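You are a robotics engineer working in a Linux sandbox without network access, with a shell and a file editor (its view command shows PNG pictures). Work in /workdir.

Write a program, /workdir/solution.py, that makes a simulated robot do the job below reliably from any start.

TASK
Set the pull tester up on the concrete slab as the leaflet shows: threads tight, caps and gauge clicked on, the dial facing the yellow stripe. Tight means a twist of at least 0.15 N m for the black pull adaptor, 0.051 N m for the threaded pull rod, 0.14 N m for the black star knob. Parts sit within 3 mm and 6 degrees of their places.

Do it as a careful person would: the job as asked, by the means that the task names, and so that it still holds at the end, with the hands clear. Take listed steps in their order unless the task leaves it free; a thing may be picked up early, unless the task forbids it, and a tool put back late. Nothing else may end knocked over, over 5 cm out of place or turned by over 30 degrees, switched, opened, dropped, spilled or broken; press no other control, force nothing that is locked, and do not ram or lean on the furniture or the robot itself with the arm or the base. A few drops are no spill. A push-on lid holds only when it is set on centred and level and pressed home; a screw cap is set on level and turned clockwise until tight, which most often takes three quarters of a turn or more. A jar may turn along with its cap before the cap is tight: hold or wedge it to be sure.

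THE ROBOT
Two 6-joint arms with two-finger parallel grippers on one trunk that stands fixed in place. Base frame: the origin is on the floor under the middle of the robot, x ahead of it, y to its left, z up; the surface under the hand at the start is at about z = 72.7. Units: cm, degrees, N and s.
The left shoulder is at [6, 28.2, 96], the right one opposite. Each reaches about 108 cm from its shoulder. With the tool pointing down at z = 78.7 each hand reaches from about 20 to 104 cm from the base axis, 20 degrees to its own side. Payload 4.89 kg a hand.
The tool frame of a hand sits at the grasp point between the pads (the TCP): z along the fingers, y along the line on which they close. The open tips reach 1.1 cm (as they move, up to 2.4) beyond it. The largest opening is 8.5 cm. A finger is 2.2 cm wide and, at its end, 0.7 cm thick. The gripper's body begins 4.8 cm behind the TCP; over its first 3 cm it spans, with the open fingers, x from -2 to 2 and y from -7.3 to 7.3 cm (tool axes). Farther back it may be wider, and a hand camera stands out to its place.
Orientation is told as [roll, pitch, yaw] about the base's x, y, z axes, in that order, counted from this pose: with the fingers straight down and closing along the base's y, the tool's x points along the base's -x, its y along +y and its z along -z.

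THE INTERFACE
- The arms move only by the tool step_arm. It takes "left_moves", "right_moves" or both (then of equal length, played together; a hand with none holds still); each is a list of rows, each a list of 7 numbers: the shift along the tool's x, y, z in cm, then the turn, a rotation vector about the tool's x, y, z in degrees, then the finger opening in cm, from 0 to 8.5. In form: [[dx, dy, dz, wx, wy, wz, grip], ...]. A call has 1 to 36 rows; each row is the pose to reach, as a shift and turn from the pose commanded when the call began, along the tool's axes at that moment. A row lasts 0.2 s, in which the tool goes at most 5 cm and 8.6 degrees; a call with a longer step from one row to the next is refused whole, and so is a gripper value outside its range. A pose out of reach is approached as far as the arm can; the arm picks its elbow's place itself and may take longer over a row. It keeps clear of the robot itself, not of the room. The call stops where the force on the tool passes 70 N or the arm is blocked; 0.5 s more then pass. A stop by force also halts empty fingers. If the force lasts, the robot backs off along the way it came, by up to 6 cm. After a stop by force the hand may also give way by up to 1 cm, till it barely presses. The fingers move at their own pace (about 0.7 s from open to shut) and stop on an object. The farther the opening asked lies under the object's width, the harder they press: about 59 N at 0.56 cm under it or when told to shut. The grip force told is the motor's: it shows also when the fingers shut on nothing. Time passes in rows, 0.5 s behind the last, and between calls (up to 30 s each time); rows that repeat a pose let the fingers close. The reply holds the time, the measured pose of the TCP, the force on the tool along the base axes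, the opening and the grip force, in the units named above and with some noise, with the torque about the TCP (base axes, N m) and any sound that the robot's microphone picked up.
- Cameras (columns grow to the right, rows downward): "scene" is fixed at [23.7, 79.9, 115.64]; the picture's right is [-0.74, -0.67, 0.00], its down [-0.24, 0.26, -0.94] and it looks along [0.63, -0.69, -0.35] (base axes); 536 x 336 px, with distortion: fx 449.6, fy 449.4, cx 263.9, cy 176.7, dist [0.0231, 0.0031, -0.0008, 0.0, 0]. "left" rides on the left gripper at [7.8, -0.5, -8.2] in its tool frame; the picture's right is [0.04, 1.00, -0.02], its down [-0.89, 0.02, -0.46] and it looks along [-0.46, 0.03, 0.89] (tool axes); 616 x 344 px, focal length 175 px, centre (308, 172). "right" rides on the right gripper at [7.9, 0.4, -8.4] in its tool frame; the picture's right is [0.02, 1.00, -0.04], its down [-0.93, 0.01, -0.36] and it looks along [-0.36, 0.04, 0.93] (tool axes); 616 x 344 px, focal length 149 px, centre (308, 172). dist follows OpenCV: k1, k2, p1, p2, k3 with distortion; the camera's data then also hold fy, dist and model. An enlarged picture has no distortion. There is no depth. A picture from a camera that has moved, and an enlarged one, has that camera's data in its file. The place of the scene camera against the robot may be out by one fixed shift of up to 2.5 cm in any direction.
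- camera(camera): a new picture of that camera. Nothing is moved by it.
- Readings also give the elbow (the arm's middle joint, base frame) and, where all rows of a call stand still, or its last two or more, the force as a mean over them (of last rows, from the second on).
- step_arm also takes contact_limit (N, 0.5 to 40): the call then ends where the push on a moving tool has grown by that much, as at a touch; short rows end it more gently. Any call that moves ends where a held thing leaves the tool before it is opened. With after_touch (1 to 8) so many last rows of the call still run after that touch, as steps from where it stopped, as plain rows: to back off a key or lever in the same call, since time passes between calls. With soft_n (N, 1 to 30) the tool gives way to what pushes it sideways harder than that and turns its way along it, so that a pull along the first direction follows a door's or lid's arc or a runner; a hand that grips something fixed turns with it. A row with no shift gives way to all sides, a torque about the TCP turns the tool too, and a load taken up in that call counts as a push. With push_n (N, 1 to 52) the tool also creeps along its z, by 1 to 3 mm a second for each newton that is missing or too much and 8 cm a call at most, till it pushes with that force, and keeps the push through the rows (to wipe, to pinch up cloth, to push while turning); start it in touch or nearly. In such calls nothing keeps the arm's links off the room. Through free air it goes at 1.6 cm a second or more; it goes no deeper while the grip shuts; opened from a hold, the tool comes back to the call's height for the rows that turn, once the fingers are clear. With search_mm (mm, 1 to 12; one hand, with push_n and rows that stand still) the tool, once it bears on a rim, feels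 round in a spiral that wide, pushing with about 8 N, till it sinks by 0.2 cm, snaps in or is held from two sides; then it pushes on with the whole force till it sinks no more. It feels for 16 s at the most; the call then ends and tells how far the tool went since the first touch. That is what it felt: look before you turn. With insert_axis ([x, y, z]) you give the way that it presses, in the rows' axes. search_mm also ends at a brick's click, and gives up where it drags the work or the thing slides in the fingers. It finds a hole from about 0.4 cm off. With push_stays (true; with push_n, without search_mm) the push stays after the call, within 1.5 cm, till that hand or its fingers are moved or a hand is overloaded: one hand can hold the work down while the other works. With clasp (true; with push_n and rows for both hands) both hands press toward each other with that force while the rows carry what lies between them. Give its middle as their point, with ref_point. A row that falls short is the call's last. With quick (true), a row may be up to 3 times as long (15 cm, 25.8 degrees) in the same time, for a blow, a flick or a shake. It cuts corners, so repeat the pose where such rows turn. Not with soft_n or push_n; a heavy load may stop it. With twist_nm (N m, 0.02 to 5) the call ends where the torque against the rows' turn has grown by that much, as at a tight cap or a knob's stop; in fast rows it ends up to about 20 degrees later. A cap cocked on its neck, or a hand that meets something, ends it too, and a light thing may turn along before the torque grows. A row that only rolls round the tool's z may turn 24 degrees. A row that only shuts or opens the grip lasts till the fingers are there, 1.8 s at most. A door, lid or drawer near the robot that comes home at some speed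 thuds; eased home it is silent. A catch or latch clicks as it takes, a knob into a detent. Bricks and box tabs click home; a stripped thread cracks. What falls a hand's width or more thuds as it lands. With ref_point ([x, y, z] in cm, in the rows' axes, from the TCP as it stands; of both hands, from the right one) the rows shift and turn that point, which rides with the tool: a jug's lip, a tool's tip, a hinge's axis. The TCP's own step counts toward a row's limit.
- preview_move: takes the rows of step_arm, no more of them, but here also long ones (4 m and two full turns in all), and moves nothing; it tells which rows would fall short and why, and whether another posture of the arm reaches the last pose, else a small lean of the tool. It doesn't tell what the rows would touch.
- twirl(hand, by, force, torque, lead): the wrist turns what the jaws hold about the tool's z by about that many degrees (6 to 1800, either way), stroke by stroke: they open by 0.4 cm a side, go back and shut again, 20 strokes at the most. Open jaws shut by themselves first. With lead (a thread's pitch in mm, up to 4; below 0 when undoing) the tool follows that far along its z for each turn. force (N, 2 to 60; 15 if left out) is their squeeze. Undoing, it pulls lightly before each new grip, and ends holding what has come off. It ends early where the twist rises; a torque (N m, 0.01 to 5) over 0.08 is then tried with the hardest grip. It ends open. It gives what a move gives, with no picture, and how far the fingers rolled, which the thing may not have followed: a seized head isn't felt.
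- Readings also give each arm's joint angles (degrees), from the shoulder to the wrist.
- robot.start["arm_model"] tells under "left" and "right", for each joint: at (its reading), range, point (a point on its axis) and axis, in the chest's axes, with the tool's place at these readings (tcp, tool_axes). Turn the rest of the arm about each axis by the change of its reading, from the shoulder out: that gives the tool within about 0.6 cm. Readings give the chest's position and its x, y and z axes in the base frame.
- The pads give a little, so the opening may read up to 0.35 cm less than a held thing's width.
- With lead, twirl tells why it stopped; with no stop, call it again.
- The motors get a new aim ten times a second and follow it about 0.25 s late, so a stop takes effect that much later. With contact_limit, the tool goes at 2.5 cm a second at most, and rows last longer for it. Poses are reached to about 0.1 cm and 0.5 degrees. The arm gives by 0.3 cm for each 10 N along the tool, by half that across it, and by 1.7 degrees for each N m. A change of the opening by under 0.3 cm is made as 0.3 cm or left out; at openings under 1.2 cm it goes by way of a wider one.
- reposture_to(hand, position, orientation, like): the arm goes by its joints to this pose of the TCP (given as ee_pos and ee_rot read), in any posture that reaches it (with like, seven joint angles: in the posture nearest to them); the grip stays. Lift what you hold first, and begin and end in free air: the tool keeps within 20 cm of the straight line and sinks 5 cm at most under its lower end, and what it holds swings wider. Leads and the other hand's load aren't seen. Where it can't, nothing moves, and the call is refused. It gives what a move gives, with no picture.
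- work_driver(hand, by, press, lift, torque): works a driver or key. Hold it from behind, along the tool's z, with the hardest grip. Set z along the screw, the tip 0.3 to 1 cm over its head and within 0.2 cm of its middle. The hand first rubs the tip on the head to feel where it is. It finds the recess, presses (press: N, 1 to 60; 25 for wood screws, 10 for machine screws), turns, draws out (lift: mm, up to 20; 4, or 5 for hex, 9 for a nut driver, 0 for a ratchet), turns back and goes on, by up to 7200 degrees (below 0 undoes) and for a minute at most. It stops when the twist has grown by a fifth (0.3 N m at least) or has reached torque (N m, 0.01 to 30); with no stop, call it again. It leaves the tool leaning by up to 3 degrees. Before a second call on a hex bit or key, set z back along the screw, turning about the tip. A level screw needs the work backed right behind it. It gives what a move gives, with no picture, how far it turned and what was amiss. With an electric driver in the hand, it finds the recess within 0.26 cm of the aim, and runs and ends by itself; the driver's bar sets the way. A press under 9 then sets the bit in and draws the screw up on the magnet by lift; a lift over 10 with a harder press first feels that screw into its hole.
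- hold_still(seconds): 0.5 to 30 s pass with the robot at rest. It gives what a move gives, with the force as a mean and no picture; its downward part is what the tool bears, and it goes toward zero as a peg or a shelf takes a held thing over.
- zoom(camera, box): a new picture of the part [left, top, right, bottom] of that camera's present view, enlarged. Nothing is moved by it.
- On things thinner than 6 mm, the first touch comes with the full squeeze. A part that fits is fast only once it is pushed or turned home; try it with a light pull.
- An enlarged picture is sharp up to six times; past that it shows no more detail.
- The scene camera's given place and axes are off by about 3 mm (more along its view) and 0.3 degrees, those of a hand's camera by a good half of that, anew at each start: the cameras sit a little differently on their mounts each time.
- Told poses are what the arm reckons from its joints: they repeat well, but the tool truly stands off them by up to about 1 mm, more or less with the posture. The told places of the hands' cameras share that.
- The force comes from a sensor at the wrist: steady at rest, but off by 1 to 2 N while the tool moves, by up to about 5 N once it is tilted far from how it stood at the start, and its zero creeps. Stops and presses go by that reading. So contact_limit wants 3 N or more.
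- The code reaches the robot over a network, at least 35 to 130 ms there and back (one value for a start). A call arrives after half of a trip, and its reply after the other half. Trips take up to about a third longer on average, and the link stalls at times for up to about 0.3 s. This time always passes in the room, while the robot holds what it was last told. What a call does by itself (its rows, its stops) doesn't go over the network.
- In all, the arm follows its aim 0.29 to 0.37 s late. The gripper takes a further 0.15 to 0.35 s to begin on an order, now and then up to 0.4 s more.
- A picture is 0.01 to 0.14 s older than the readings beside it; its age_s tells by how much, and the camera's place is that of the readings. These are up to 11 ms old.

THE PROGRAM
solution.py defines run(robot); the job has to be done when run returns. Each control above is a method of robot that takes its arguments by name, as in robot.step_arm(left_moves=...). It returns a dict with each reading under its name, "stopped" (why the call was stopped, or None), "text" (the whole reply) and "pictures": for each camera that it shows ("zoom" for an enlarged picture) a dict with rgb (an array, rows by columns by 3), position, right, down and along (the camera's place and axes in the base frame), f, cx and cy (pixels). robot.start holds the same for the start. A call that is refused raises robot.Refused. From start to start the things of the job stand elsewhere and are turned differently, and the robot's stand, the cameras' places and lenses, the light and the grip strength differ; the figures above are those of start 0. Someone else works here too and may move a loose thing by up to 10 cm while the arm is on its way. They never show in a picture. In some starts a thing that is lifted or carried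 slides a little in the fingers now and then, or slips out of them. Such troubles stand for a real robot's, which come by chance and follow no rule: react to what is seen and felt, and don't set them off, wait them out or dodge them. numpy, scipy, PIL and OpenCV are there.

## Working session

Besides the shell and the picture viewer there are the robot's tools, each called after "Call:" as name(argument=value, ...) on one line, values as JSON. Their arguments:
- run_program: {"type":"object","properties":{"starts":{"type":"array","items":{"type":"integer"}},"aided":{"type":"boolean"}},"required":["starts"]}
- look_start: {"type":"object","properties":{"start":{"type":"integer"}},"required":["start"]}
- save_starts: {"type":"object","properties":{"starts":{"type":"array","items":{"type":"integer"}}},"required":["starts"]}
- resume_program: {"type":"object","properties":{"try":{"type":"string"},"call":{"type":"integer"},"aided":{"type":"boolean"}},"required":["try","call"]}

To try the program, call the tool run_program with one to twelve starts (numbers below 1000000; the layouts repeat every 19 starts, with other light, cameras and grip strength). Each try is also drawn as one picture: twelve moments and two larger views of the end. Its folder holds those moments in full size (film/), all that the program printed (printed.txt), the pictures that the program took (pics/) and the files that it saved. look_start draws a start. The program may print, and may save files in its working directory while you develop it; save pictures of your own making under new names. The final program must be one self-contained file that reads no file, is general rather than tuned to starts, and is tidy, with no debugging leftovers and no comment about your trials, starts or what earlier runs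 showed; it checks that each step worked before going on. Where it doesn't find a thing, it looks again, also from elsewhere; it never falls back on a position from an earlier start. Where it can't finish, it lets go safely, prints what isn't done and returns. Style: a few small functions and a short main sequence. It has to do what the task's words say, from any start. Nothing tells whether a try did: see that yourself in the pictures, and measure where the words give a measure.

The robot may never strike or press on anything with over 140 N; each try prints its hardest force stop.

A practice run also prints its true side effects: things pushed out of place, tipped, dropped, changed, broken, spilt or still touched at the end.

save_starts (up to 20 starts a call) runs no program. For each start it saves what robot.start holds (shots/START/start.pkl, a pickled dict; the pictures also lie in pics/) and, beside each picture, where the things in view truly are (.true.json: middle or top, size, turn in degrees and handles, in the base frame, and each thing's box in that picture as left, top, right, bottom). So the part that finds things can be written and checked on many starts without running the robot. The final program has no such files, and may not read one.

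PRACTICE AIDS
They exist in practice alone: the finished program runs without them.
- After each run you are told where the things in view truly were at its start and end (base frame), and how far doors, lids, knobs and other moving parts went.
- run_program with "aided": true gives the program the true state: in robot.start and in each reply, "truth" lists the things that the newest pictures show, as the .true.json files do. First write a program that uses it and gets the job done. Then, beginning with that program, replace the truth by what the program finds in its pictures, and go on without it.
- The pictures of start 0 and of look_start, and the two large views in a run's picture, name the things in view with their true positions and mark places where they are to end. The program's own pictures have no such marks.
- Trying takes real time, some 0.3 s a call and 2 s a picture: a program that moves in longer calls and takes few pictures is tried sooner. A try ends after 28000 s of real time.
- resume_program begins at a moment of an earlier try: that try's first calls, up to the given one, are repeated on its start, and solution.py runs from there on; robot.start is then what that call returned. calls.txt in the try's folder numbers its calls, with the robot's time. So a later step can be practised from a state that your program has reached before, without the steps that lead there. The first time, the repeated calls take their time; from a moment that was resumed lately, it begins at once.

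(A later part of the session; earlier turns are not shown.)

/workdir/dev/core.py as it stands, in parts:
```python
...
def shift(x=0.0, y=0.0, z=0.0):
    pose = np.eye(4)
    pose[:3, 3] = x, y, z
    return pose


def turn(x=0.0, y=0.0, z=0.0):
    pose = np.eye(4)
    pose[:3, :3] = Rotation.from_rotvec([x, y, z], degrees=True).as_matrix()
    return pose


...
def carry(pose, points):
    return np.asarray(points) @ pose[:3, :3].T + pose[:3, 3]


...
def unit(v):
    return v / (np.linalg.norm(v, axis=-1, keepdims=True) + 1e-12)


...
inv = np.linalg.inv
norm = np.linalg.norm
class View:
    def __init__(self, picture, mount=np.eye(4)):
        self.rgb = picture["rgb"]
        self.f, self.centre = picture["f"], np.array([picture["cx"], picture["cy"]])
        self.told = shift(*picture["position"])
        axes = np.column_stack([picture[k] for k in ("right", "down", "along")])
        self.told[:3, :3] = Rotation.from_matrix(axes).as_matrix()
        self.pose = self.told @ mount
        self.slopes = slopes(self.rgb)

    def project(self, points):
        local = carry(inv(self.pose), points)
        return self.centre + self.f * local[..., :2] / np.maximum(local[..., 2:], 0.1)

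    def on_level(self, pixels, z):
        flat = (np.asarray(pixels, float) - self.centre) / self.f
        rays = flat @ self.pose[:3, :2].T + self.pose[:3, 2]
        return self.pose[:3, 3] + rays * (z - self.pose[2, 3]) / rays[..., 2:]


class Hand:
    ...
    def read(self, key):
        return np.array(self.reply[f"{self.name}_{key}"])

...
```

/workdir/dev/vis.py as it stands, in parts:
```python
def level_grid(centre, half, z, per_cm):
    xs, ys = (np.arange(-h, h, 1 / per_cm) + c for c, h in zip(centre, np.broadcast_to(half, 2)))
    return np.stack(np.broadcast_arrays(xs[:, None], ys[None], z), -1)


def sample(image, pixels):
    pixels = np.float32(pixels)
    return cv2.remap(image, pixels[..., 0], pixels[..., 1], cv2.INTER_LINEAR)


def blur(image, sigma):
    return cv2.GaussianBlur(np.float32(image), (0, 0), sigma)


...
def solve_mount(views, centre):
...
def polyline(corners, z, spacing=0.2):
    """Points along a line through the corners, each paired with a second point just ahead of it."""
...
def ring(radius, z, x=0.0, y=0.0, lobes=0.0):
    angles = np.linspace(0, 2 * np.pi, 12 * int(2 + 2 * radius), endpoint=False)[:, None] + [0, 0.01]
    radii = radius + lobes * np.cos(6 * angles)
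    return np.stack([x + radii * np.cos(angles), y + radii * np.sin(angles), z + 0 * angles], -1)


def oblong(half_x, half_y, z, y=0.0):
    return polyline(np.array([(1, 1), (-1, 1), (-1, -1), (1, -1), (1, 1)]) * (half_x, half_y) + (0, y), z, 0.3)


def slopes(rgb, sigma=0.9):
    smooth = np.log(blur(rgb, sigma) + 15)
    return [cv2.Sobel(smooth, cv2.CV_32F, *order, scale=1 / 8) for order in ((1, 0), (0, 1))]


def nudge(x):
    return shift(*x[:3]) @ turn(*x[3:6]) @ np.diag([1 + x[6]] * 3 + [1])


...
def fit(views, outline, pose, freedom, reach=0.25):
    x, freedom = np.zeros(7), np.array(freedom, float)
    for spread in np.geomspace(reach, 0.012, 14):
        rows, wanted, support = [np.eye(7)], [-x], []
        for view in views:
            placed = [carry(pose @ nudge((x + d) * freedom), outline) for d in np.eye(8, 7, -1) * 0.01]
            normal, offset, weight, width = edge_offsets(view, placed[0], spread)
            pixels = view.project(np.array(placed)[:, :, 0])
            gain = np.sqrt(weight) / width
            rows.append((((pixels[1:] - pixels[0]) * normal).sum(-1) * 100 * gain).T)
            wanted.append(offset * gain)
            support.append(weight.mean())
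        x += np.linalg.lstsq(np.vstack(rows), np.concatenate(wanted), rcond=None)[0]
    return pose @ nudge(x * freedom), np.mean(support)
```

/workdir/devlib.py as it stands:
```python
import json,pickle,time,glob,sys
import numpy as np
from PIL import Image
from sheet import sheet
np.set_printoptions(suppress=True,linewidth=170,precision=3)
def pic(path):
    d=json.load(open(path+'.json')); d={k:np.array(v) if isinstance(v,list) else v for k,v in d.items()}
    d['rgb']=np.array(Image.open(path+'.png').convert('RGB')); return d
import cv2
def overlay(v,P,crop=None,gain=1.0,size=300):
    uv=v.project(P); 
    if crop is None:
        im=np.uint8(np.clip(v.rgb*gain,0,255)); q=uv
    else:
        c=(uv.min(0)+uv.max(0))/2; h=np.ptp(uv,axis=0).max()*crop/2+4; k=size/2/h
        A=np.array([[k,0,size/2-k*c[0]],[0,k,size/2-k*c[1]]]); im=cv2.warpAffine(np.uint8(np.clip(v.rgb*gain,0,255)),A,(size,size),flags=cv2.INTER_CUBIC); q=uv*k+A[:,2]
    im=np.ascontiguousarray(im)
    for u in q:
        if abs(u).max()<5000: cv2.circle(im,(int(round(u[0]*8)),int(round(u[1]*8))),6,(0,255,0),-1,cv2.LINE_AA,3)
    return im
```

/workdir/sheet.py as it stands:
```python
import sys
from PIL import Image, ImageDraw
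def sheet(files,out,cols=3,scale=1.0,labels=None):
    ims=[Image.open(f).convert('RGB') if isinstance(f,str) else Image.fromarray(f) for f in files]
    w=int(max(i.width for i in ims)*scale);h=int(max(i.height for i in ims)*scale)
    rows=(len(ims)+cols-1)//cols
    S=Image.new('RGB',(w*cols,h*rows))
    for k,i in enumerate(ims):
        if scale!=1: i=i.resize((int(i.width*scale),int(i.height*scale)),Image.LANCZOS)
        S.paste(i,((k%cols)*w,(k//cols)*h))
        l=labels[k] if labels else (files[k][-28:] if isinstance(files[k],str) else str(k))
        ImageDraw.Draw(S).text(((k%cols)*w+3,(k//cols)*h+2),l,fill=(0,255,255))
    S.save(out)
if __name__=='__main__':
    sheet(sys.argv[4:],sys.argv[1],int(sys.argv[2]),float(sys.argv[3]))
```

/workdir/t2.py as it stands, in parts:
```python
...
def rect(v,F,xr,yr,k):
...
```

```bash
cd /workdir
cat > data9.py <<'E'
from devlib import *
import os
STARTS=[0,1,2,3,4,5,6,7,8,9,11,12]
def load(s):
    D=pickle.load(open(f'/workdir/runs/009_start{s}/data.pkl','rb'))
    T={}
    for t in D['truth']: T.setdefault(t['name'].split()[-1],[]).append(t)
    for t in D['more']: T.setdefault(t['name'].split()[-1],[t])
    D['T']=T; sl=T['slab'][0]; D['s']=sl['size'][0]/24; D['z']=sl['foot_top_z'][0]
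    D['c']=np.r_[sl['centre'][:2],D['z']+6*D['s']]
    return D
E
cat > t4.py <<'E'
exec(open('dev/core.py').read()+open('dev/vis.py').read())
from data9 import *
M={};rows={}
for s in STARTS:
    D=load(s);T=D['T'];c=D['c']
    for h in('left','right'):
        x,n,q=solve_mount([View(p) for p in D['cal'][h]],c); M[s,h]=shift(*x[:3])@turn(*x[3:]); print(s,h,x,n,np.array(q))
    for n in('leaflet','board'):
        if n in T: t=T[n][0]; print('   ',n,np.array(t['centre'])-c,t['size'],t['yaw'])
    b=T['board'][0];B=inv(shift(*b['centre'][:2],D['z'])@turn(z=b['yaw']))
    if s<2: print([(n,carry(B,t['centre'])/D['s']) for n in('washer','cage','leg','rod') for t in T[n]])
    for e in D['close']:
        n=e['t']['name'].split()[-1]
        if n in('cap','adaptor','leg','rod','gauge','washer') and (s,) not in [k[:1] for k in rows.get((n,0),[])]:
            for j in (0,1):
                v=View(e['v'][j],M[s,e['v'][j]['hand']]); p=np.array(e['t']['centre']); sz=e['t']['size']
                r=max(sz[:2])/2 if n!='gauge' else 4
                P=np.array([[p[0]+a*r,p[1]+b*r,z] for a in(1,-1) for b in(1,-1) for z in e['t']['foot_top_z']])
                rows.setdefault((n,j),[]).append((s,overlay(v,P,1.15,1.3,size=150)))
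pickle.dump(M,open('mounts9.pkl','wb'))
ims=[]
for k in sorted(rows):
    if k in(('gauge',1),('washer',1)): continue
    r=[i for s,i in rows[k]]; ims+=r+[np.zeros((150,150,3),np.uint8)]*(12-len(r))
sheet(ims,'v1.jpg',12,1,labels=['']*len(ims))
E
python3 t4.py
```

```text
0 left [ 0.046 -0.007 -0.101  0.026  0.205 -0.223] [48, 46, 51, 45, 57] [0.784 0.007]
0 right [ 0.243  0.151  0.032 -0.105 -0.253  0.117] [72, 72, 84, 80, 78] [0.802 0.007]
    leaflet [23.7  28.5   6.75] [40.8, 18.7, 25.8] -84.0
    board [ -2.1  -31.1   -4.75] [25.6, 23.6, 2.8] -92.0
[('washer', array([-1.97 ,  0.517,  1.951])), ('washer', array([4.569, 0.55 , 1.951])), ('cage', array([-8.51 ,  0.484,  1.951])), ('leg', array([-8.984,  8.472,  6.244])), ('leg', array([-3.521,  8.565,  6.244])), ('rod', array([2.044, 8.564, 7.707]))]
1 left [ 0.088 -0.105 -0.154  0.02   0.011  0.131] [65, 61, 78, 61, 72] [0.749 0.007]
1 right [ 0.157 -0.104 -0.156  0.133  0.063 -0.284] [50, 56, 69, 55, 61] [0.857 0.006]
    leaflet [20.4   21.6    6.775] [39.5, 18.1, 24.9] -88.0
    board [ -3.6   -29.6    -4.425] [23.9, 22.0, 2.6] -76.0
[('washer', array([-8.516,  0.503,  1.991])), ('washer', array([-2.034,  0.507,  1.991])), ('cage', array([4.473, 0.613, 2.096])), ('leg', array([-9.004,  8.51 ,  6.393])), ('leg', array([-3.488,  8.538,  6.393])), ('rod', array([2.028, 8.567, 7.755]))]
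2 left [ 0.45  -0.066 -0.433 -0.132 -0.396  0.338] [47, 45, 58, 46, 54] [0.838 0.008]
2 right [ 0.204  0.156 -0.132 -0.055 -0.161 -0.075] [48, 53, 60, 49, 60] [0.892 0.007]
    leaflet [32.4  15.6   5.95] [39.2, 18.0, 24.8] -89.0
    board [ -2.3  -31.9   -5.05] [26.9, 24.8, 2.9] -92.0
3 left [ 0.09   0.036 -0.3   -0.024  0.089  0.072] [66, 56, 73, 63, 71] [0.934 0.006]
3 right [-0.107  0.043  0.02  -0.132 -0.273 -0.056] [25, 25, 29, 28, 28] [0.797 0.007]
    leaflet [33.6   10.7    8.375] [44.1, 20.2, 27.9] -91.0
    board [ -2.1   -32.8    -4.325] [23.4, 21.6, 2.5] -106.0
4 left [ 0.284  0.053  0.314 -0.051 -0.196  0.054] [52, 43, 55, 52, 62] [0.876 0.008]
4 right [ 0.019  0.108 -0.282  0.025 -0.194  0.286] [43, 45, 64, 51, 56] [0.794 0.006]
    leaflet [30.9 26.4  8. ] [45.2, 20.7, 28.6] -86.0
    board [ -1.3 -33.6  -4.9] [26.2, 24.1, 2.8] -74.0
5 left [ 0.074 -0.084 -0.265 -0.252 -0.115  0.022] [67, 64, 76, 61, 72] [0.805 0.012]
5 right [ 0.126  0.039  0.175  0.051 -0.001  0.178] [52, 57, 66, 64, 65] [0.87  0.007]
    leaflet [27.8   19.1    8.725] [45.1, 20.7, 28.5] -88.0
    board [  0.7   -29.8    -4.275] [23.2, 21.4, 2.5] -86.0
6 left [ 0.086  0.18  -0.22   0.189  0.378 -0.01 ] [51, 43, 54, 47, 57] [0.806 0.007]
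6 right [ 0.095  0.173  0.383 -0.074 -0.105  0.067] [60, 58, 70, 60, 61] [0.822 0.009]
    leaflet [27.    21.3    6.475] [40.8, 18.7, 25.8] -85.0
    board [  0.2   -29.2    -5.025] [26.8, 24.6, 2.9] -84.0
7 left [ 0.296 -0.126 -0.273  0.157  0.099 -0.134] [47, 43, 48, 43, 50] [0.835 0.008]
7 right [-0.016  0.085 -0.203 -0.159  0.171 -0.266] [63, 65, 78, 68, 67] [0.555 0.014]
    leaflet [26.5  28.1   7.35] [42.6, 19.5, 26.9] -93.0
    board [ -2.8  -30.3   -4.75] [25.2, 23.2, 2.7] -92.0
8 left [ 0.26  -0.015  0.237 -0.039 -0.162  0.011] [64, 62, 75, 61, 70] [0.924 0.006]
8 right [ 0.109  0.071 -0.282  0.233  0.008 -0.038] [65, 65, 79, 71, 71] [0.894 0.008]
    leaflet [36.8   11.8    8.075] [43.9, 20.2, 27.8] -89.0
    board [ 15.    -33.5    -4.525] [24.2, 22.3, 2.6] -85.0
9 left [ 0.287 -0.118 -0.204 -0.015 -0.07  -0.029] [70, 64, 72, 61, 67] [0.869 0.007]
9 right [-0.093  0.103 -0.225 -0.095  0.264  0.008] [50, 55, 57, 53, 58] [0.918 0.006]
    leaflet [30.8    3.8    6.925] [42.5, 19.5, 26.9] -94.0
    board [ -5.1   -30.3    -4.975] [27.0, 24.8, 2.9] -89.0
11 left [ 0.159 -0.012 -0.229  0.207  0.145  0.092] [68, 70, 79, 66, 74] [0.864 0.008]
11 right [ 0.175  0.119  0.339 -0.047 -0.11   0.251] [59, 63, 80, 71, 72] [0.885 0.008]
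    leaflet [28.3  23.2   8.15] [43.5, 20.0, 27.5] -91.0
    board [  4.3  -26.8   -4.35] [23.5, 21.6, 2.5] -89.0
12 left [ 0.279  0.131  0.117 -0.001  0.32  -0.263] [53, 51, 57, 50, 62] [0.955 0.005]
12 right [ 0.313  0.176  0.108 -0.126 -0.049 -0.202] [47, 52, 62, 60, 66] [0.726 0.008]
    leaflet [32.9    7.6    6.625] [41.2, 18.9, 26.1] -93.0
    board [ -5.8   -29.5    -4.875] [26.5, 24.4, 2.9] -99.0
```

View /workdir/v1.jpg

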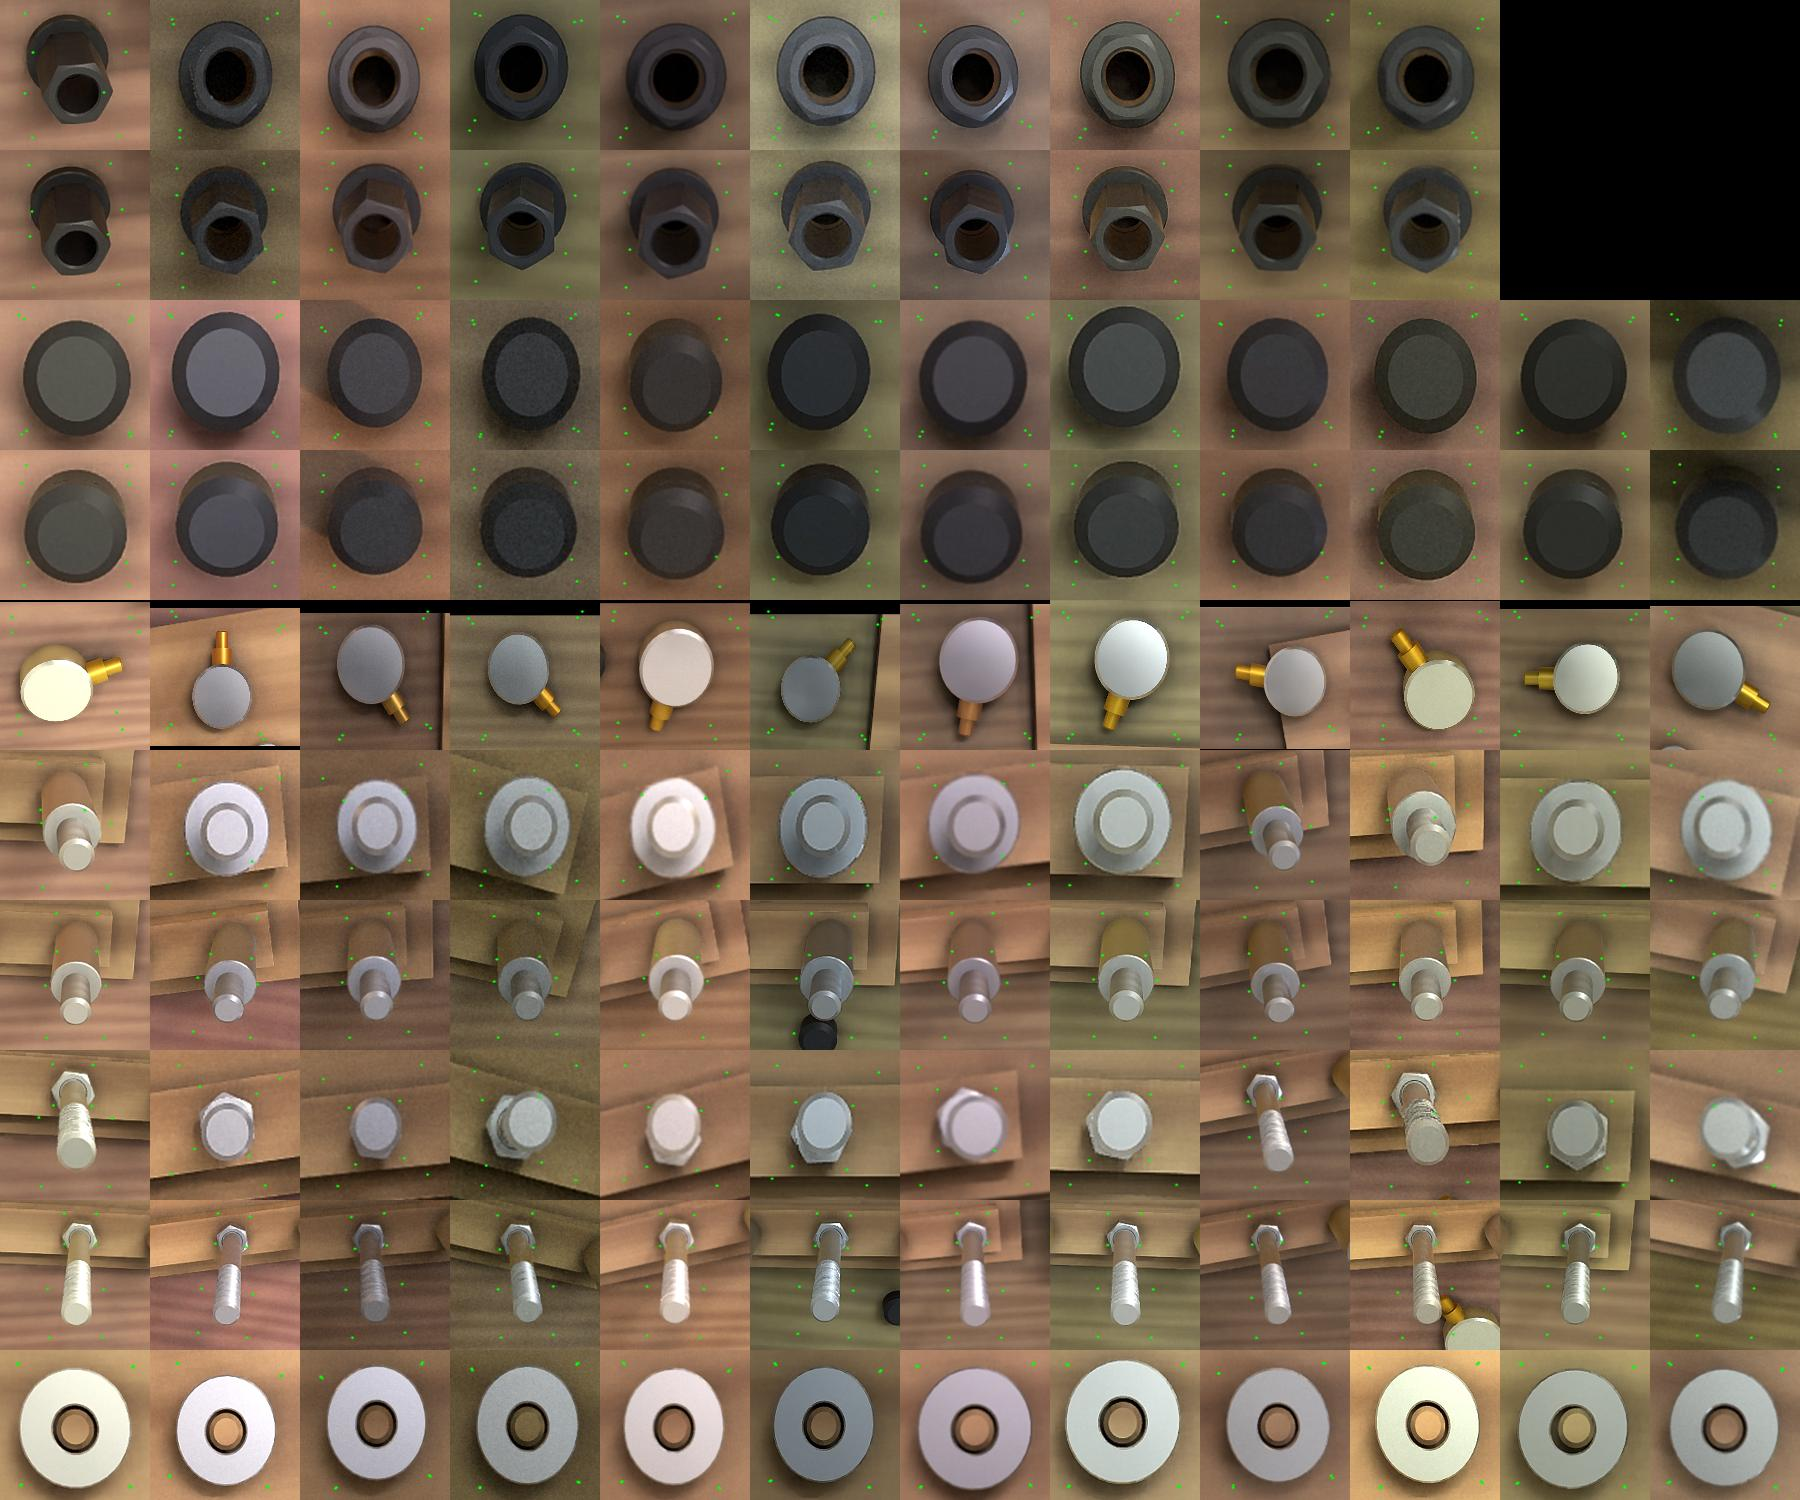

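```bash
cd /workdir; cat > t5.py <<'E'
exec(open('t2.py').read().split("if __name__")[0])
from data9 import *
for off in (0,-0.5,-1):
    X=[];Q=[]
    for s in STARTS[:8]:
        D=load(s)
        for h in('left','right'):
            V=[View(p) for p in D['cal'][h]]
            for v in V: v.centre=v.centre+off
            x,n,q=solve_mount(V,D['c']);X.append(x);Q.append(q)
    print(off,np.mean(X,0),np.std(X,0),np.mean(Q,0)*100)
M=pickle.load(open('mounts9.pkl','rb'))
D=load(11);S=D['s'];T=D['T']
V=[View(p,M[11,p['hand']]) for p in D['survey']]
F=lambda n,z:shift(*T[n][0]['centre'][:2],D['z']+z*S)@turn(z=T[n][0]['yaw'])
a=[rect(V[4],F('slab',6),(-13,13),(-10,10),28),rect(V[10],F('board',2.7),(-13,13),(-8,12),28)]
S=43.5/42
for v in (V[2],V[3]):
    P=np.array([[x,-9.63+t*np.cos(np.radians(62)),t*np.sin(np.radians(62))] for x in(-21,0,21) for t in np.arange(0,30.1,2)])*S
    a.append(overlay(v,carry(F('leaflet',0),P)))
sheet(a,'v1.jpg',2,1)
E
python3 t5.py
```

```text
0 [ 0.133  0.033 -0.1   -0.024 -0.042  0.013] [0.132 0.102 0.222 0.117 0.198 0.176] [81.349  0.78 ]
-0.5 [ 0.121  0.02  -0.097 -0.012 -0.055  0.013] [0.132 0.103 0.221 0.118 0.197 0.175] [81.973  0.786]
-1 [ 0.109  0.009 -0.095  0.004 -0.067  0.009] [0.132 0.105 0.221 0.121 0.198 0.169] [82.361  0.798]
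```

View /workdir/v1.jpg

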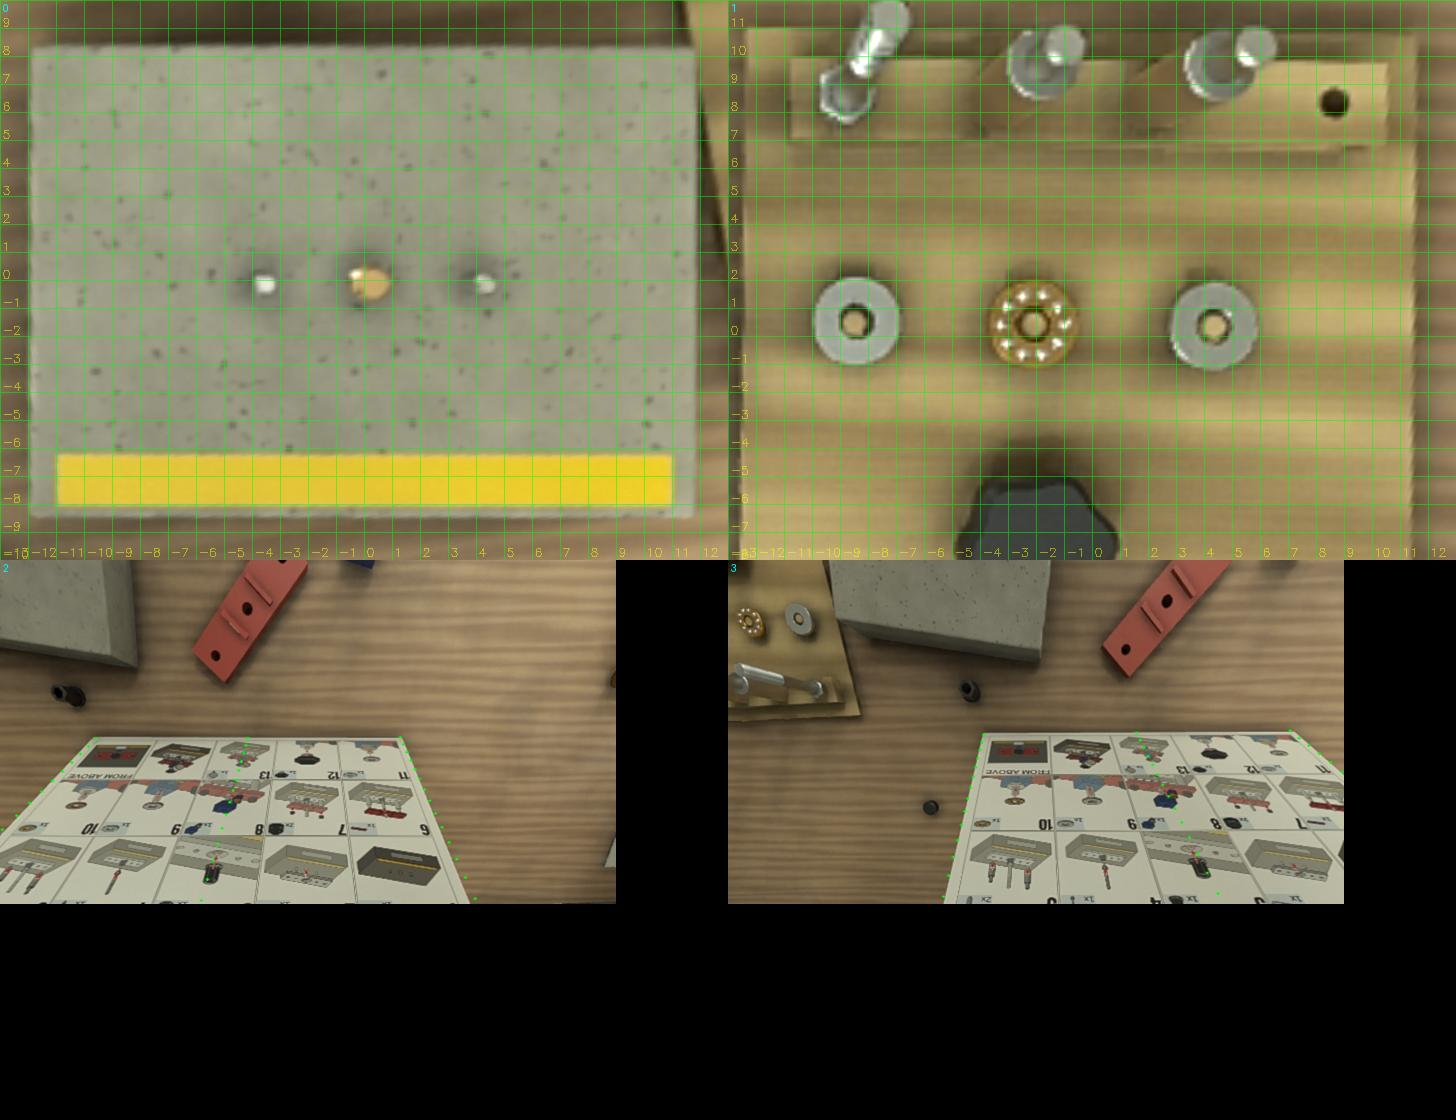

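```bash
cd /workdir; python3 - <<'E'
s=open('/workdir/dev/core.py').read()
s=s.replace('np.array([picture["cx"], picture["cy"]])\n','np.array([picture["cx"], picture["cy"]]) - 0.5\n')
s=s.replace("    def on_level(","""    def shows(self, points):
        pixels = self.project(points)
        return np.all((pixels > 3) & (pixels < np.array(self.rgb.shape[1::-1]) - 4), axis=-1)

    def on_level(""")
open('/workdir/dev/core.py','w').write(s)
s=open('/workdir/dev/vis.py').read()
s=s.replace("    return pose @ nudge(x * freedom), np.mean(support)","    return pose @ nudge(x * freedom), np.mean(sorted(support)[-3:])")
open('/workdir/dev/vis.py','w').write(s)
E
cat > dev/det.py <<'E'


def hexagon(z):
    angles = np.radians(np.arange(0, 361, 60))
    return polyline(1.08 * np.c_[np.cos(angles), np.sin(angles)], z)


def pair(radius, z, x):
    return np.vstack([ring(radius, z, x), ring(radius, z, -x)])


STEM = [(2.6, .8), (3.7, .8), (3.7, .5), (4.8, .5), (4.8, -.5), (3.7, -.5), (3.7, -.8), (2.6, -.8)]
BALLS = [ring(.22, .5, 1.12 * np.cos(a), 1.12 * np.sin(a))[::3] for a in np.radians(np.arange(0, 360, 36))]
KINDS = dict(
    plate=([ring(1.68, 1.2)], [oblong(8.5, 2.7, 1.2), pair(.43, 1.2, 3.8), pair(.63, 1.2, 6.8)], 180, [0]),
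    bridge=([ring(.7, 1.6)], [oblong(8.5, 2.7, 1.6), pair(.65, 1.6, 6.8)], 180, [0]),
    cell=([ring(.71, 2.8)], [oblong(2, 2, 2.8), ring(.9, 2.8, y=-6.2), ring(.53, 2.7, y=-6.2)], 360, [0]),
    adaptor=([ring(1.35, .4), ring(.66, 3.2)], [hexagon(3.1)], 60, [0, .9]),
    cap=([ring(.8, 1.7), ring(1.1, 1.35)], [], 0, [0, .9]),
    knob=([ring(2.58, 2.9, lobes=.16)], [ring(2.33, 3.2, lobes=.14)], 60, [0, .9]),
    gauge=([ring(2.35, 2.2), ring(2.5, 2.0)], [polyline(STEM, 1.1, .08)], 360, [0, .9]),
    washer=([ring(1.55, .5), ring(.68, .5)], [], 0, [1.7]),
    cage=([ring(1.55, .5), ring(.68, .5)], BALLS, 36, [1.7]),
    leg=([ring(1.07, 6.8), ring(.5, 9.4)], [], 0, [1.6]),
    rod=([ring(.52, 12.2)], [hexagon(2.1)], 60, [1.6]),
)


def edge_map(rgb, sigma):
    du, dv = slopes(rgb, 0.8)
    field = ((du + 1j * dv) ** 2).sum(-1)
    field /= abs(field) + 0.05 ** 2
    return blur(np.dstack([field.real, field.imag]), sigma)


def doubled(directions):
    x, y = np.moveaxis(unit(directions), -1, 0)
    return np.stack([y * y - x * x, -2 * x * y], -1)


def round_spots(views, rings, centre, half, count, per_cm=6):
    score = 0
    for outline in rings:
        grid = level_grid(centre, half, centre[2] + outline[0, 0, 2], per_cm)
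        seen = [view.shows(grid) * unit(view.pose[:3, 3] - grid)[..., 2] ** 4 for view in views]
        field = sum(edge_map(sample(view.rgb, view.project(grid)), 0.7) * share[..., None] for view, share in zip(views, seen))
        field /= (sum(seen) + 0.3)[..., None]
        for point, normal in zip(outline[:, 0, :2], doubled((outline[:, 1] - outline[:, 0])[:, 1::-1])):
            score = score + np.roll(field @ normal, -np.round(point * per_cm).astype(int), (0, 1)) / len(outline) / len(rings)
    peaks = np.flatnonzero(score == ndimage.maximum_filter(score, 7))
    best = peaks[np.argsort(-score.flat[peaks])[:count]]
    return grid.reshape(-1, 3)[best, :2], score.flat[best]


def best_pose(views, outline, poses, sigma=0.12):
    placed = np.einsum("pij,nkj->pnki", poses[:, :3, :3], outline) + poses[:, None, None, :3, 3]
    score = 0
    for view in views:
        pixels = view.project(placed)
        field = edge_map(view.rgb, sigma * view.f / norm(poses[0, :3, 3] - view.pose[:3, 3]))
        score = score + (sample(field, pixels[:, :, 0]) * doubled(pixels[:, :, 1] - pixels[:, :, 0])).sum((1, 2))
    return poses[np.argmax(score)]


def tint(views, pose, points):
    return np.median([np.median(np.log(sample(view.rgb, view.project(carry(pose, points))[None])[0] + 8.), 0) for view in views], 0)


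def detect(views, name, s, centre, half, count=5):
    rings, rest, period, levels = KINDS[name]
    outline = np.vstack(rings + rest) * s
    found = []
    for level in levels:
        z = centre[2] + level * s
        for (x, y), sc in zip(*round_spots(views, [r * s for r in rings], [*centre[:2], z], half, count)):
            top = np.array([x, y, z + outline[:, 0, 2].max()])
            near = sorted((v for v in views if v.shows(top)), key=lambda v: norm(v.pose[:3, 3] - top))[:4]
            if not near: continue
            pose = best_pose(near, outline, np.array([shift(x, y, z) @ turn(z=a) for a in np.arange(0, period + 1, 1.5)]))
            pose, q = fit(near, outline, pose, [.3, .3, .2, 0, 0, 3, 0], 0.2)
            found.append((q, sc, pose, near))
    return sorted(found, key=lambda f: -f[0])
E
cat > t6.py <<'E'
exec(''.join(open(f'dev/{n}.py').read() for n in('core','vis','det')))
from data9 import *
M=pickle.load(open('mounts9.pkl','rb'))
FACE=dict(plate=(2.2,1.2),bridge=(1.5,1.6),cell=(1.4,2.8),adaptor=(.3,3.2),cap=(.3,1.7),knob=(1.2,3.2),gauge=(1.2,2.2),washer=(1.4,.5),cage=(1.4,.5),leg=(.2,9.4),rod=(.2,12.2))
OUT=dict(plate=5,bridge=5,cell=4,adaptor=3,cap=2.5,knob=4.5,gauge=4,washer=2.6,cage=2.6,leg=2.2,rod=2)
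res=[]
for s in map(int,sys.argv[2:]):
    D=load(s);T=D['T'];V=[View(p,M[s,p['hand']]) for p in D['survey']]
    t0=time.time()
    for n in KINDS:
        F=detect(V,n,D['s'],[D['c'][0]+3,D['c'][1]-3,D['z']],(38,58),8 if n in('bridge','cell') else 5)
        for q,sc,P,near in F:
            d,m=min((norm(P[:2,3]-t['centre'][:2])-(2.6 if k=='cell' else 1.1 if k=='gauge' else 0)*D['s'],k) for k in T for t in T[k] if k not in('board','leaflet'))
            ti=tint(near,P,ring(*FACE[n])[:,0]*D['s'])-tint(near,P,ring(OUT[n],FACE[n][1])[:,0]*D['s'])
            res.append((s,n,m if d<0.8 else '-',q,sc,d,P[:3,3]-[0,0,D['z']],ti))
    print(s,time.time()-t0)
pickle.dump(res,open(sys.argv[1],'wb'))
E
export OMP_NUM_THREADS=1 OPENBLAS_NUM_THREADS=1; (python3 t6.py r1.pkl 0 1 2 &  python3 t6.py r2.pkl 3 6 9; wait)
cat > t7.py <<'E'
from devlib import *
R=pickle.load(open('r1.pkl','rb'))+pickle.load(open('r2.pkl','rb'))
for n in dict.fromkeys(r[1] for r in R):
    print(n)
    for s in dict.fromkeys(r[0] for r in R):
        print('  ',s,' | '.join(f"{'*' if r[2]==n else r[2][:4]} {r[3]:.2f} {r[4]:.2f} L{r[7].mean():.1f} B{r[7][2]-r[7][0]:.1f}" for r in [r for r in R if r[0]==s and r[1]==n][:6 if n=='cap' else 4 if n in('adaptor','washer') else 3]))
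E
python3 t7.py
```

```text
0 29.07389998435974
1 26.456364631652832
2 27.214815378189087
3 30.54045557975769
6 26.38547420501709
9 27.063466787338257
plate
   0 * 0.58 0.83 L0.6 B0.4 | wash 0.32 0.62 L-0.0 B0.0 | wash 0.26 0.67 L-0.1 B0.0
   1 * 0.67 0.83 L0.6 B0.4 | wash 0.32 0.64 L-0.0 B0.0 | wash 0.24 0.62 L0.0 B-0.0
   2 * 0.63 0.79 L0.4 B0.4 | wash 0.30 0.59 L-0.0 B0.0 | wash 0.19 0.64 L-0.1 B0.0
   3 * 0.67 0.82 L0.4 B0.5 | wash 0.28 0.66 L-0.1 B0.0 | cage 0.25 0.60 L-0.0 B0.0
   6 * 0.51 0.78 L0.5 B0.3 | wash 0.25 0.56 L0.0 B0.0 | cage 0.21 0.49 L-0.1 B0.0
   9 * 0.70 0.85 L0.5 B0.3 | cage 0.27 0.53 L0.0 B0.0 | wash 0.25 0.64 L-0.1 B0.0
bridge
   0 * 0.62 0.77 L-0.0 B-0.2 | - 0.39 0.75 L-0.1 B-0.3 | - 0.39 0.70 L-0.0 B-0.3
   1 * 0.78 0.79 L-0.2 B-0.3 | - 0.45 0.74 L-0.2 B-0.5 | - 0.44 0.76 L-0.2 B-0.5
   2 * 0.69 0.79 L0.0 B-0.3 | - 0.43 0.74 L0.1 B-0.4 | - 0.42 0.75 L-0.0 B-0.3
   3 * 0.76 0.77 L-0.2 B-0.5 | - 0.44 0.74 L-0.4 B-0.8 | - 0.43 0.76 L-0.3 B-0.9
   6 * 0.77 0.78 L0.0 B-0.3 | - 0.47 0.74 L0.1 B-0.2 | - 0.43 0.79 L-0.0 B-0.3
   9 * 0.77 0.81 L0.0 B-0.5 | - 0.45 0.79 L-0.0 B-0.6 | - 0.45 0.77 L-0.2 B-0.7
cell
   0 * 0.66 0.80 L0.1 B1.1 | wash 0.48 0.60 L0.4 B0.4 | cage 0.44 0.48 L0.0 B-0.3
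   1 * 0.78 0.82 L0.2 B1.3 | wash 0.43 0.48 L0.5 B0.5 | - 0.41 0.70 L-0.1 B0.1
   2 * 0.71 0.79 L0.3 B1.0 | wash 0.40 0.60 L0.4 B0.5 | cage 0.37 0.48 L0.2 B-0.2
   3 * 0.70 0.81 L-0.0 B1.4 | wash 0.49 0.61 L0.4 B0.5 | wash 0.48 0.56 L0.5 B0.5
   6 * 0.75 0.78 L-0.0 B1.1 | wash 0.38 0.40 L0.3 B0.5 | wash 0.38 0.45 L0.2 B0.4
   9 * 0.71 0.83 L0.0 B1.1 | wash 0.48 0.56 L0.3 B0.5 | wash 0.48 0.55 L0.4 B0.5
adaptor
   0 * 0.68 0.66 L-1.9 B0.2 | cage 0.46 0.37 L0.0 B-0.2 | wash 0.37 0.45 L0.0 B0.1 | wash 0.36 0.45 L0.2 B0.3
   1 * 0.68 0.59 L-1.9 B0.2 | * 0.67 0.41 L-1.9 B0.2 | - 0.50 0.45 L-1.3 B-0.7 | cell 0.37 0.42 L-1.0 B1.3
   2 * 0.57 0.67 L-1.8 B0.3 | * 0.53 0.42 L-1.8 B0.3 | cap 0.34 0.45 L-0.3 B0.3 | cap 0.32 0.44 L-0.2 B0.3
   3 * 0.65 0.66 L-1.8 B0.1 | cell 0.35 0.42 L-1.6 B1.3 | wash 0.33 0.37 L0.3 B0.4 | cap 0.32 0.45 L-0.5 B0.5
   6 * 0.49 0.67 L-1.8 B0.3 | * 0.45 0.46 L-1.8 B0.3 | cell 0.35 0.41 L-1.1 B0.7 | wash 0.33 0.32 L0.1 B0.3
   9 * 0.65 0.68 L-2.0 B-0.0 | * 0.46 0.42 L-1.7 B0.0 | wash 0.37 0.43 L0.1 B0.4 | cap 0.35 0.45 L-0.6 B0.4
cap
   0 * 0.74 0.61 L-0.5 B0.3 | * 0.67 0.50 L-0.7 B0.3 | - 0.49 0.55 L-1.2 B-0.4 | adap 0.48 0.46 L-1.8 B0.2 | wash 0.40 0.53 L-0.0 B0.0 | wash 0.39 0.48 L0.2 B0.1
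   1 * 0.72 0.60 L-0.4 B0.5 | * 0.71 0.60 L-0.5 B0.5 | adap 0.56 0.42 L-1.7 B0.3 | - 0.54 0.63 L-1.4 B-0.3 | wash 0.42 0.55 L0.1 B0.2 | wash 0.41 0.52 L0.2 B0.3
   2 * 0.73 0.59 L-0.4 B0.5 | * 0.72 0.49 L-0.4 B0.5 | * 0.56 0.58 L-0.6 B0.6 | - 0.51 0.57 L-1.1 B0.2 | * 0.48 0.53 L-0.5 B0.7 | wash 0.35 0.49 L0.2 B0.1
   3 * 0.70 0.56 L-0.6 B0.4 | * 0.69 0.59 L-0.6 B0.5 | adap 0.51 0.44 L-1.7 B0.2 | - 0.50 0.56 L-1.0 B-0.4 | wash 0.37 0.60 L0.1 B0.1 | cell 0.36 0.54 L-1.4 B0.8
   6 * 0.66 0.55 L-0.4 B0.4 | * 0.58 0.56 L-0.5 B0.4 | - 0.52 0.55 L-1.3 B-0.3 | adap 0.40 0.50 L-1.7 B0.4 | wash 0.35 0.43 L0.1 B0.3 | wash 0.35 0.43 L0.1 B0.3
   9 * 0.76 0.65 L-0.6 B0.4 | * 0.67 0.52 L-0.6 B0.3 | * 0.56 0.55 L-0.5 B0.4 | - 0.47 0.57 L-1.0 B-0.7 | wash 0.38 0.47 L0.2 B0.2 | wash 0.37 0.46 L0.2 B0.2
knob
   0 gaug 0.59 0.45 L0.5 B0.3 | gaug 0.58 0.33 L0.5 B0.3 | * 0.58 0.68 L-0.5 B0.3
   1 * 0.74 0.65 L-0.4 B0.4 | * 0.74 0.49 L-0.4 B0.4 | gaug 0.49 0.59 L0.4 B0.5
   2 gaug 0.49 0.48 L0.5 B0.4 | * 0.47 0.53 L-0.3 B0.4 | * 0.47 0.52 L-0.3 B0.4
   3 * 0.62 0.45 L-0.4 B0.4 | * 0.61 0.40 L-0.4 B0.4 | gaug 0.56 0.45 L0.4 B0.4
   6 * 0.59 0.50 L-0.6 B0.5 | * 0.58 0.53 L-0.6 B0.5 | gaug 0.50 0.48 L0.5 B0.4
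   9 * 0.67 0.57 L-0.5 B0.3 | * 0.67 0.50 L-0.5 B0.3 | gaug 0.53 0.40 L0.5 B0.3
gauge
   0 * 0.65 0.74 L0.6 B0.3 | * 0.65 0.53 L0.6 B0.3 | knob 0.31 0.50 L-0.4 B0.3
   1 * 0.64 0.71 L0.4 B0.5 | * 0.64 0.76 L0.4 B0.5 | knob 0.39 0.57 L-0.4 B0.4
   2 * 0.57 0.61 L0.5 B0.4 | * 0.57 0.70 L0.5 B0.4 | cell 0.27 0.39 L0.4 B1.0
   3 * 0.64 0.53 L0.4 B0.4 | * 0.64 0.77 L0.4 B0.4 | knob 0.38 0.55 L-0.4 B0.4
   6 * 0.57 0.78 L0.6 B0.4 | * 0.57 0.63 L0.6 B0.4 | cell 0.33 0.38 L0.0 B1.1
   9 * 0.70 0.51 L0.5 B0.3 | * 0.70 0.80 L0.5 B0.3 | knob 0.40 0.45 L-0.5 B0.3
washer
   0 * 0.87 0.76 L0.4 B0.4 | * 0.85 0.75 L0.4 B0.4 | cage 0.72 0.65 L0.0 B-0.3 | - 0.39 0.39 L-0.1 B0.1
   1 * 0.90 0.79 L0.5 B0.5 | * 0.89 0.79 L0.4 B0.5 | cage 0.70 0.60 L-0.0 B-0.1 | - 0.39 0.40 L-0.1 B0.2
   2 cage 0.83 0.69 L0.2 B-0.2 | * 0.80 0.80 L0.5 B0.5 | * 0.79 0.81 L0.5 B0.5 | plat 0.56 0.42 L-1.1 B-0.2
   3 * 0.89 0.77 L0.5 B0.5 | * 0.83 0.80 L0.5 B0.5 | cage 0.75 0.70 L0.1 B-0.3 | cell 0.27 0.41 L0.0 B1.1
   6 * 0.77 0.68 L0.2 B0.4 | * 0.76 0.70 L0.3 B0.5 | cage 0.66 0.58 L0.1 B0.1 | brid 0.34 0.40 L-0.0 B-0.0
   9 * 0.91 0.81 L0.4 B0.5 | * 0.89 0.78 L0.3 B0.5 | cage 0.76 0.64 L-0.2 B-0.4 | cap 0.33 0.40 L-0.1 B-0.1
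cage
   0 * 0.69 0.65 L0.0 B-0.3 | wash 0.51 0.76 L0.4 B0.4 | wash 0.50 0.75 L0.4 B0.4
   1 * 0.69 0.60 L-0.0 B-0.1 | wash 0.52 0.79 L0.5 B0.5 | wash 0.51 0.79 L0.4 B0.5
   2 * 0.72 0.69 L0.2 B-0.2 | wash 0.45 0.80 L0.5 B0.5 | wash 0.44 0.81 L0.5 B0.5
   3 * 0.73 0.70 L0.1 B-0.3 | wash 0.51 0.77 L0.5 B0.5 | wash 0.47 0.80 L0.5 B0.5
   6 * 0.59 0.58 L0.0 B0.1 | wash 0.44 0.68 L0.2 B0.4 | wash 0.44 0.70 L0.3 B0.5
   9 * 0.72 0.64 L-0.2 B-0.4 | wash 0.51 0.81 L0.4 B0.5 | wash 0.50 0.78 L0.3 B0.5
leg
   0 * 0.66 0.54 L0.5 B0.3 | * 0.59 0.51 L0.5 B0.4 | - 0.24 0.33 L-0.2 B0.1
   1 * 0.75 0.52 L0.6 B0.5 | * 0.73 0.49 L0.5 B0.5 | - 0.24 0.27 L-0.4 B0.1
   2 * 0.66 0.59 L0.7 B0.5 | * 0.66 0.57 L0.7 B0.5 | - 0.25 0.39 L-0.1 B0.3
   3 * 0.68 0.49 L0.3 B0.4 | * 0.64 0.49 L0.4 B0.4 | - 0.27 0.30 L-0.0 B-0.0
   6 * 0.58 0.48 L0.4 B0.5 | * 0.54 0.44 L0.3 B0.5 | - 0.35 0.48 L-0.9 B-0.0
   9 * 0.71 0.57 L0.6 B0.3 | * 0.70 0.51 L0.5 B0.4 | - 0.40 0.39 L-0.6 B0.3
rod
   0 * 0.60 0.52 L0.6 B0.4 | - 0.18 0.46 L-0.4 B0.0 | brid 0.18 0.35 L-0.1 B-0.1
   1 * 0.63 0.43 L0.4 B0.5 | - 0.34 0.48 L-0.4 B0.3 | - 0.31 0.41 L-1.2 B0.0
   2 * 0.55 0.47 L0.5 B0.5 | - 0.41 0.45 L-1.3 B0.0 | - 0.30 0.47 L0.0 B0.1
   3 * 0.60 0.41 L0.4 B0.4 | - 0.38 0.48 L0.1 B0.1 | - 0.37 0.35 L0.3 B0.1
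   6 * 0.52 0.51 L0.6 B0.4 | - 0.43 0.46 L-1.3 B0.0 | - 0.22 0.47 L-0.5 B0.1
   9 * 0.64 0.41 L0.5 B0.3 | - 0.31 0.41 L-0.6 B0.3 | - 0.30 0.47 L0.1 B0.1
```

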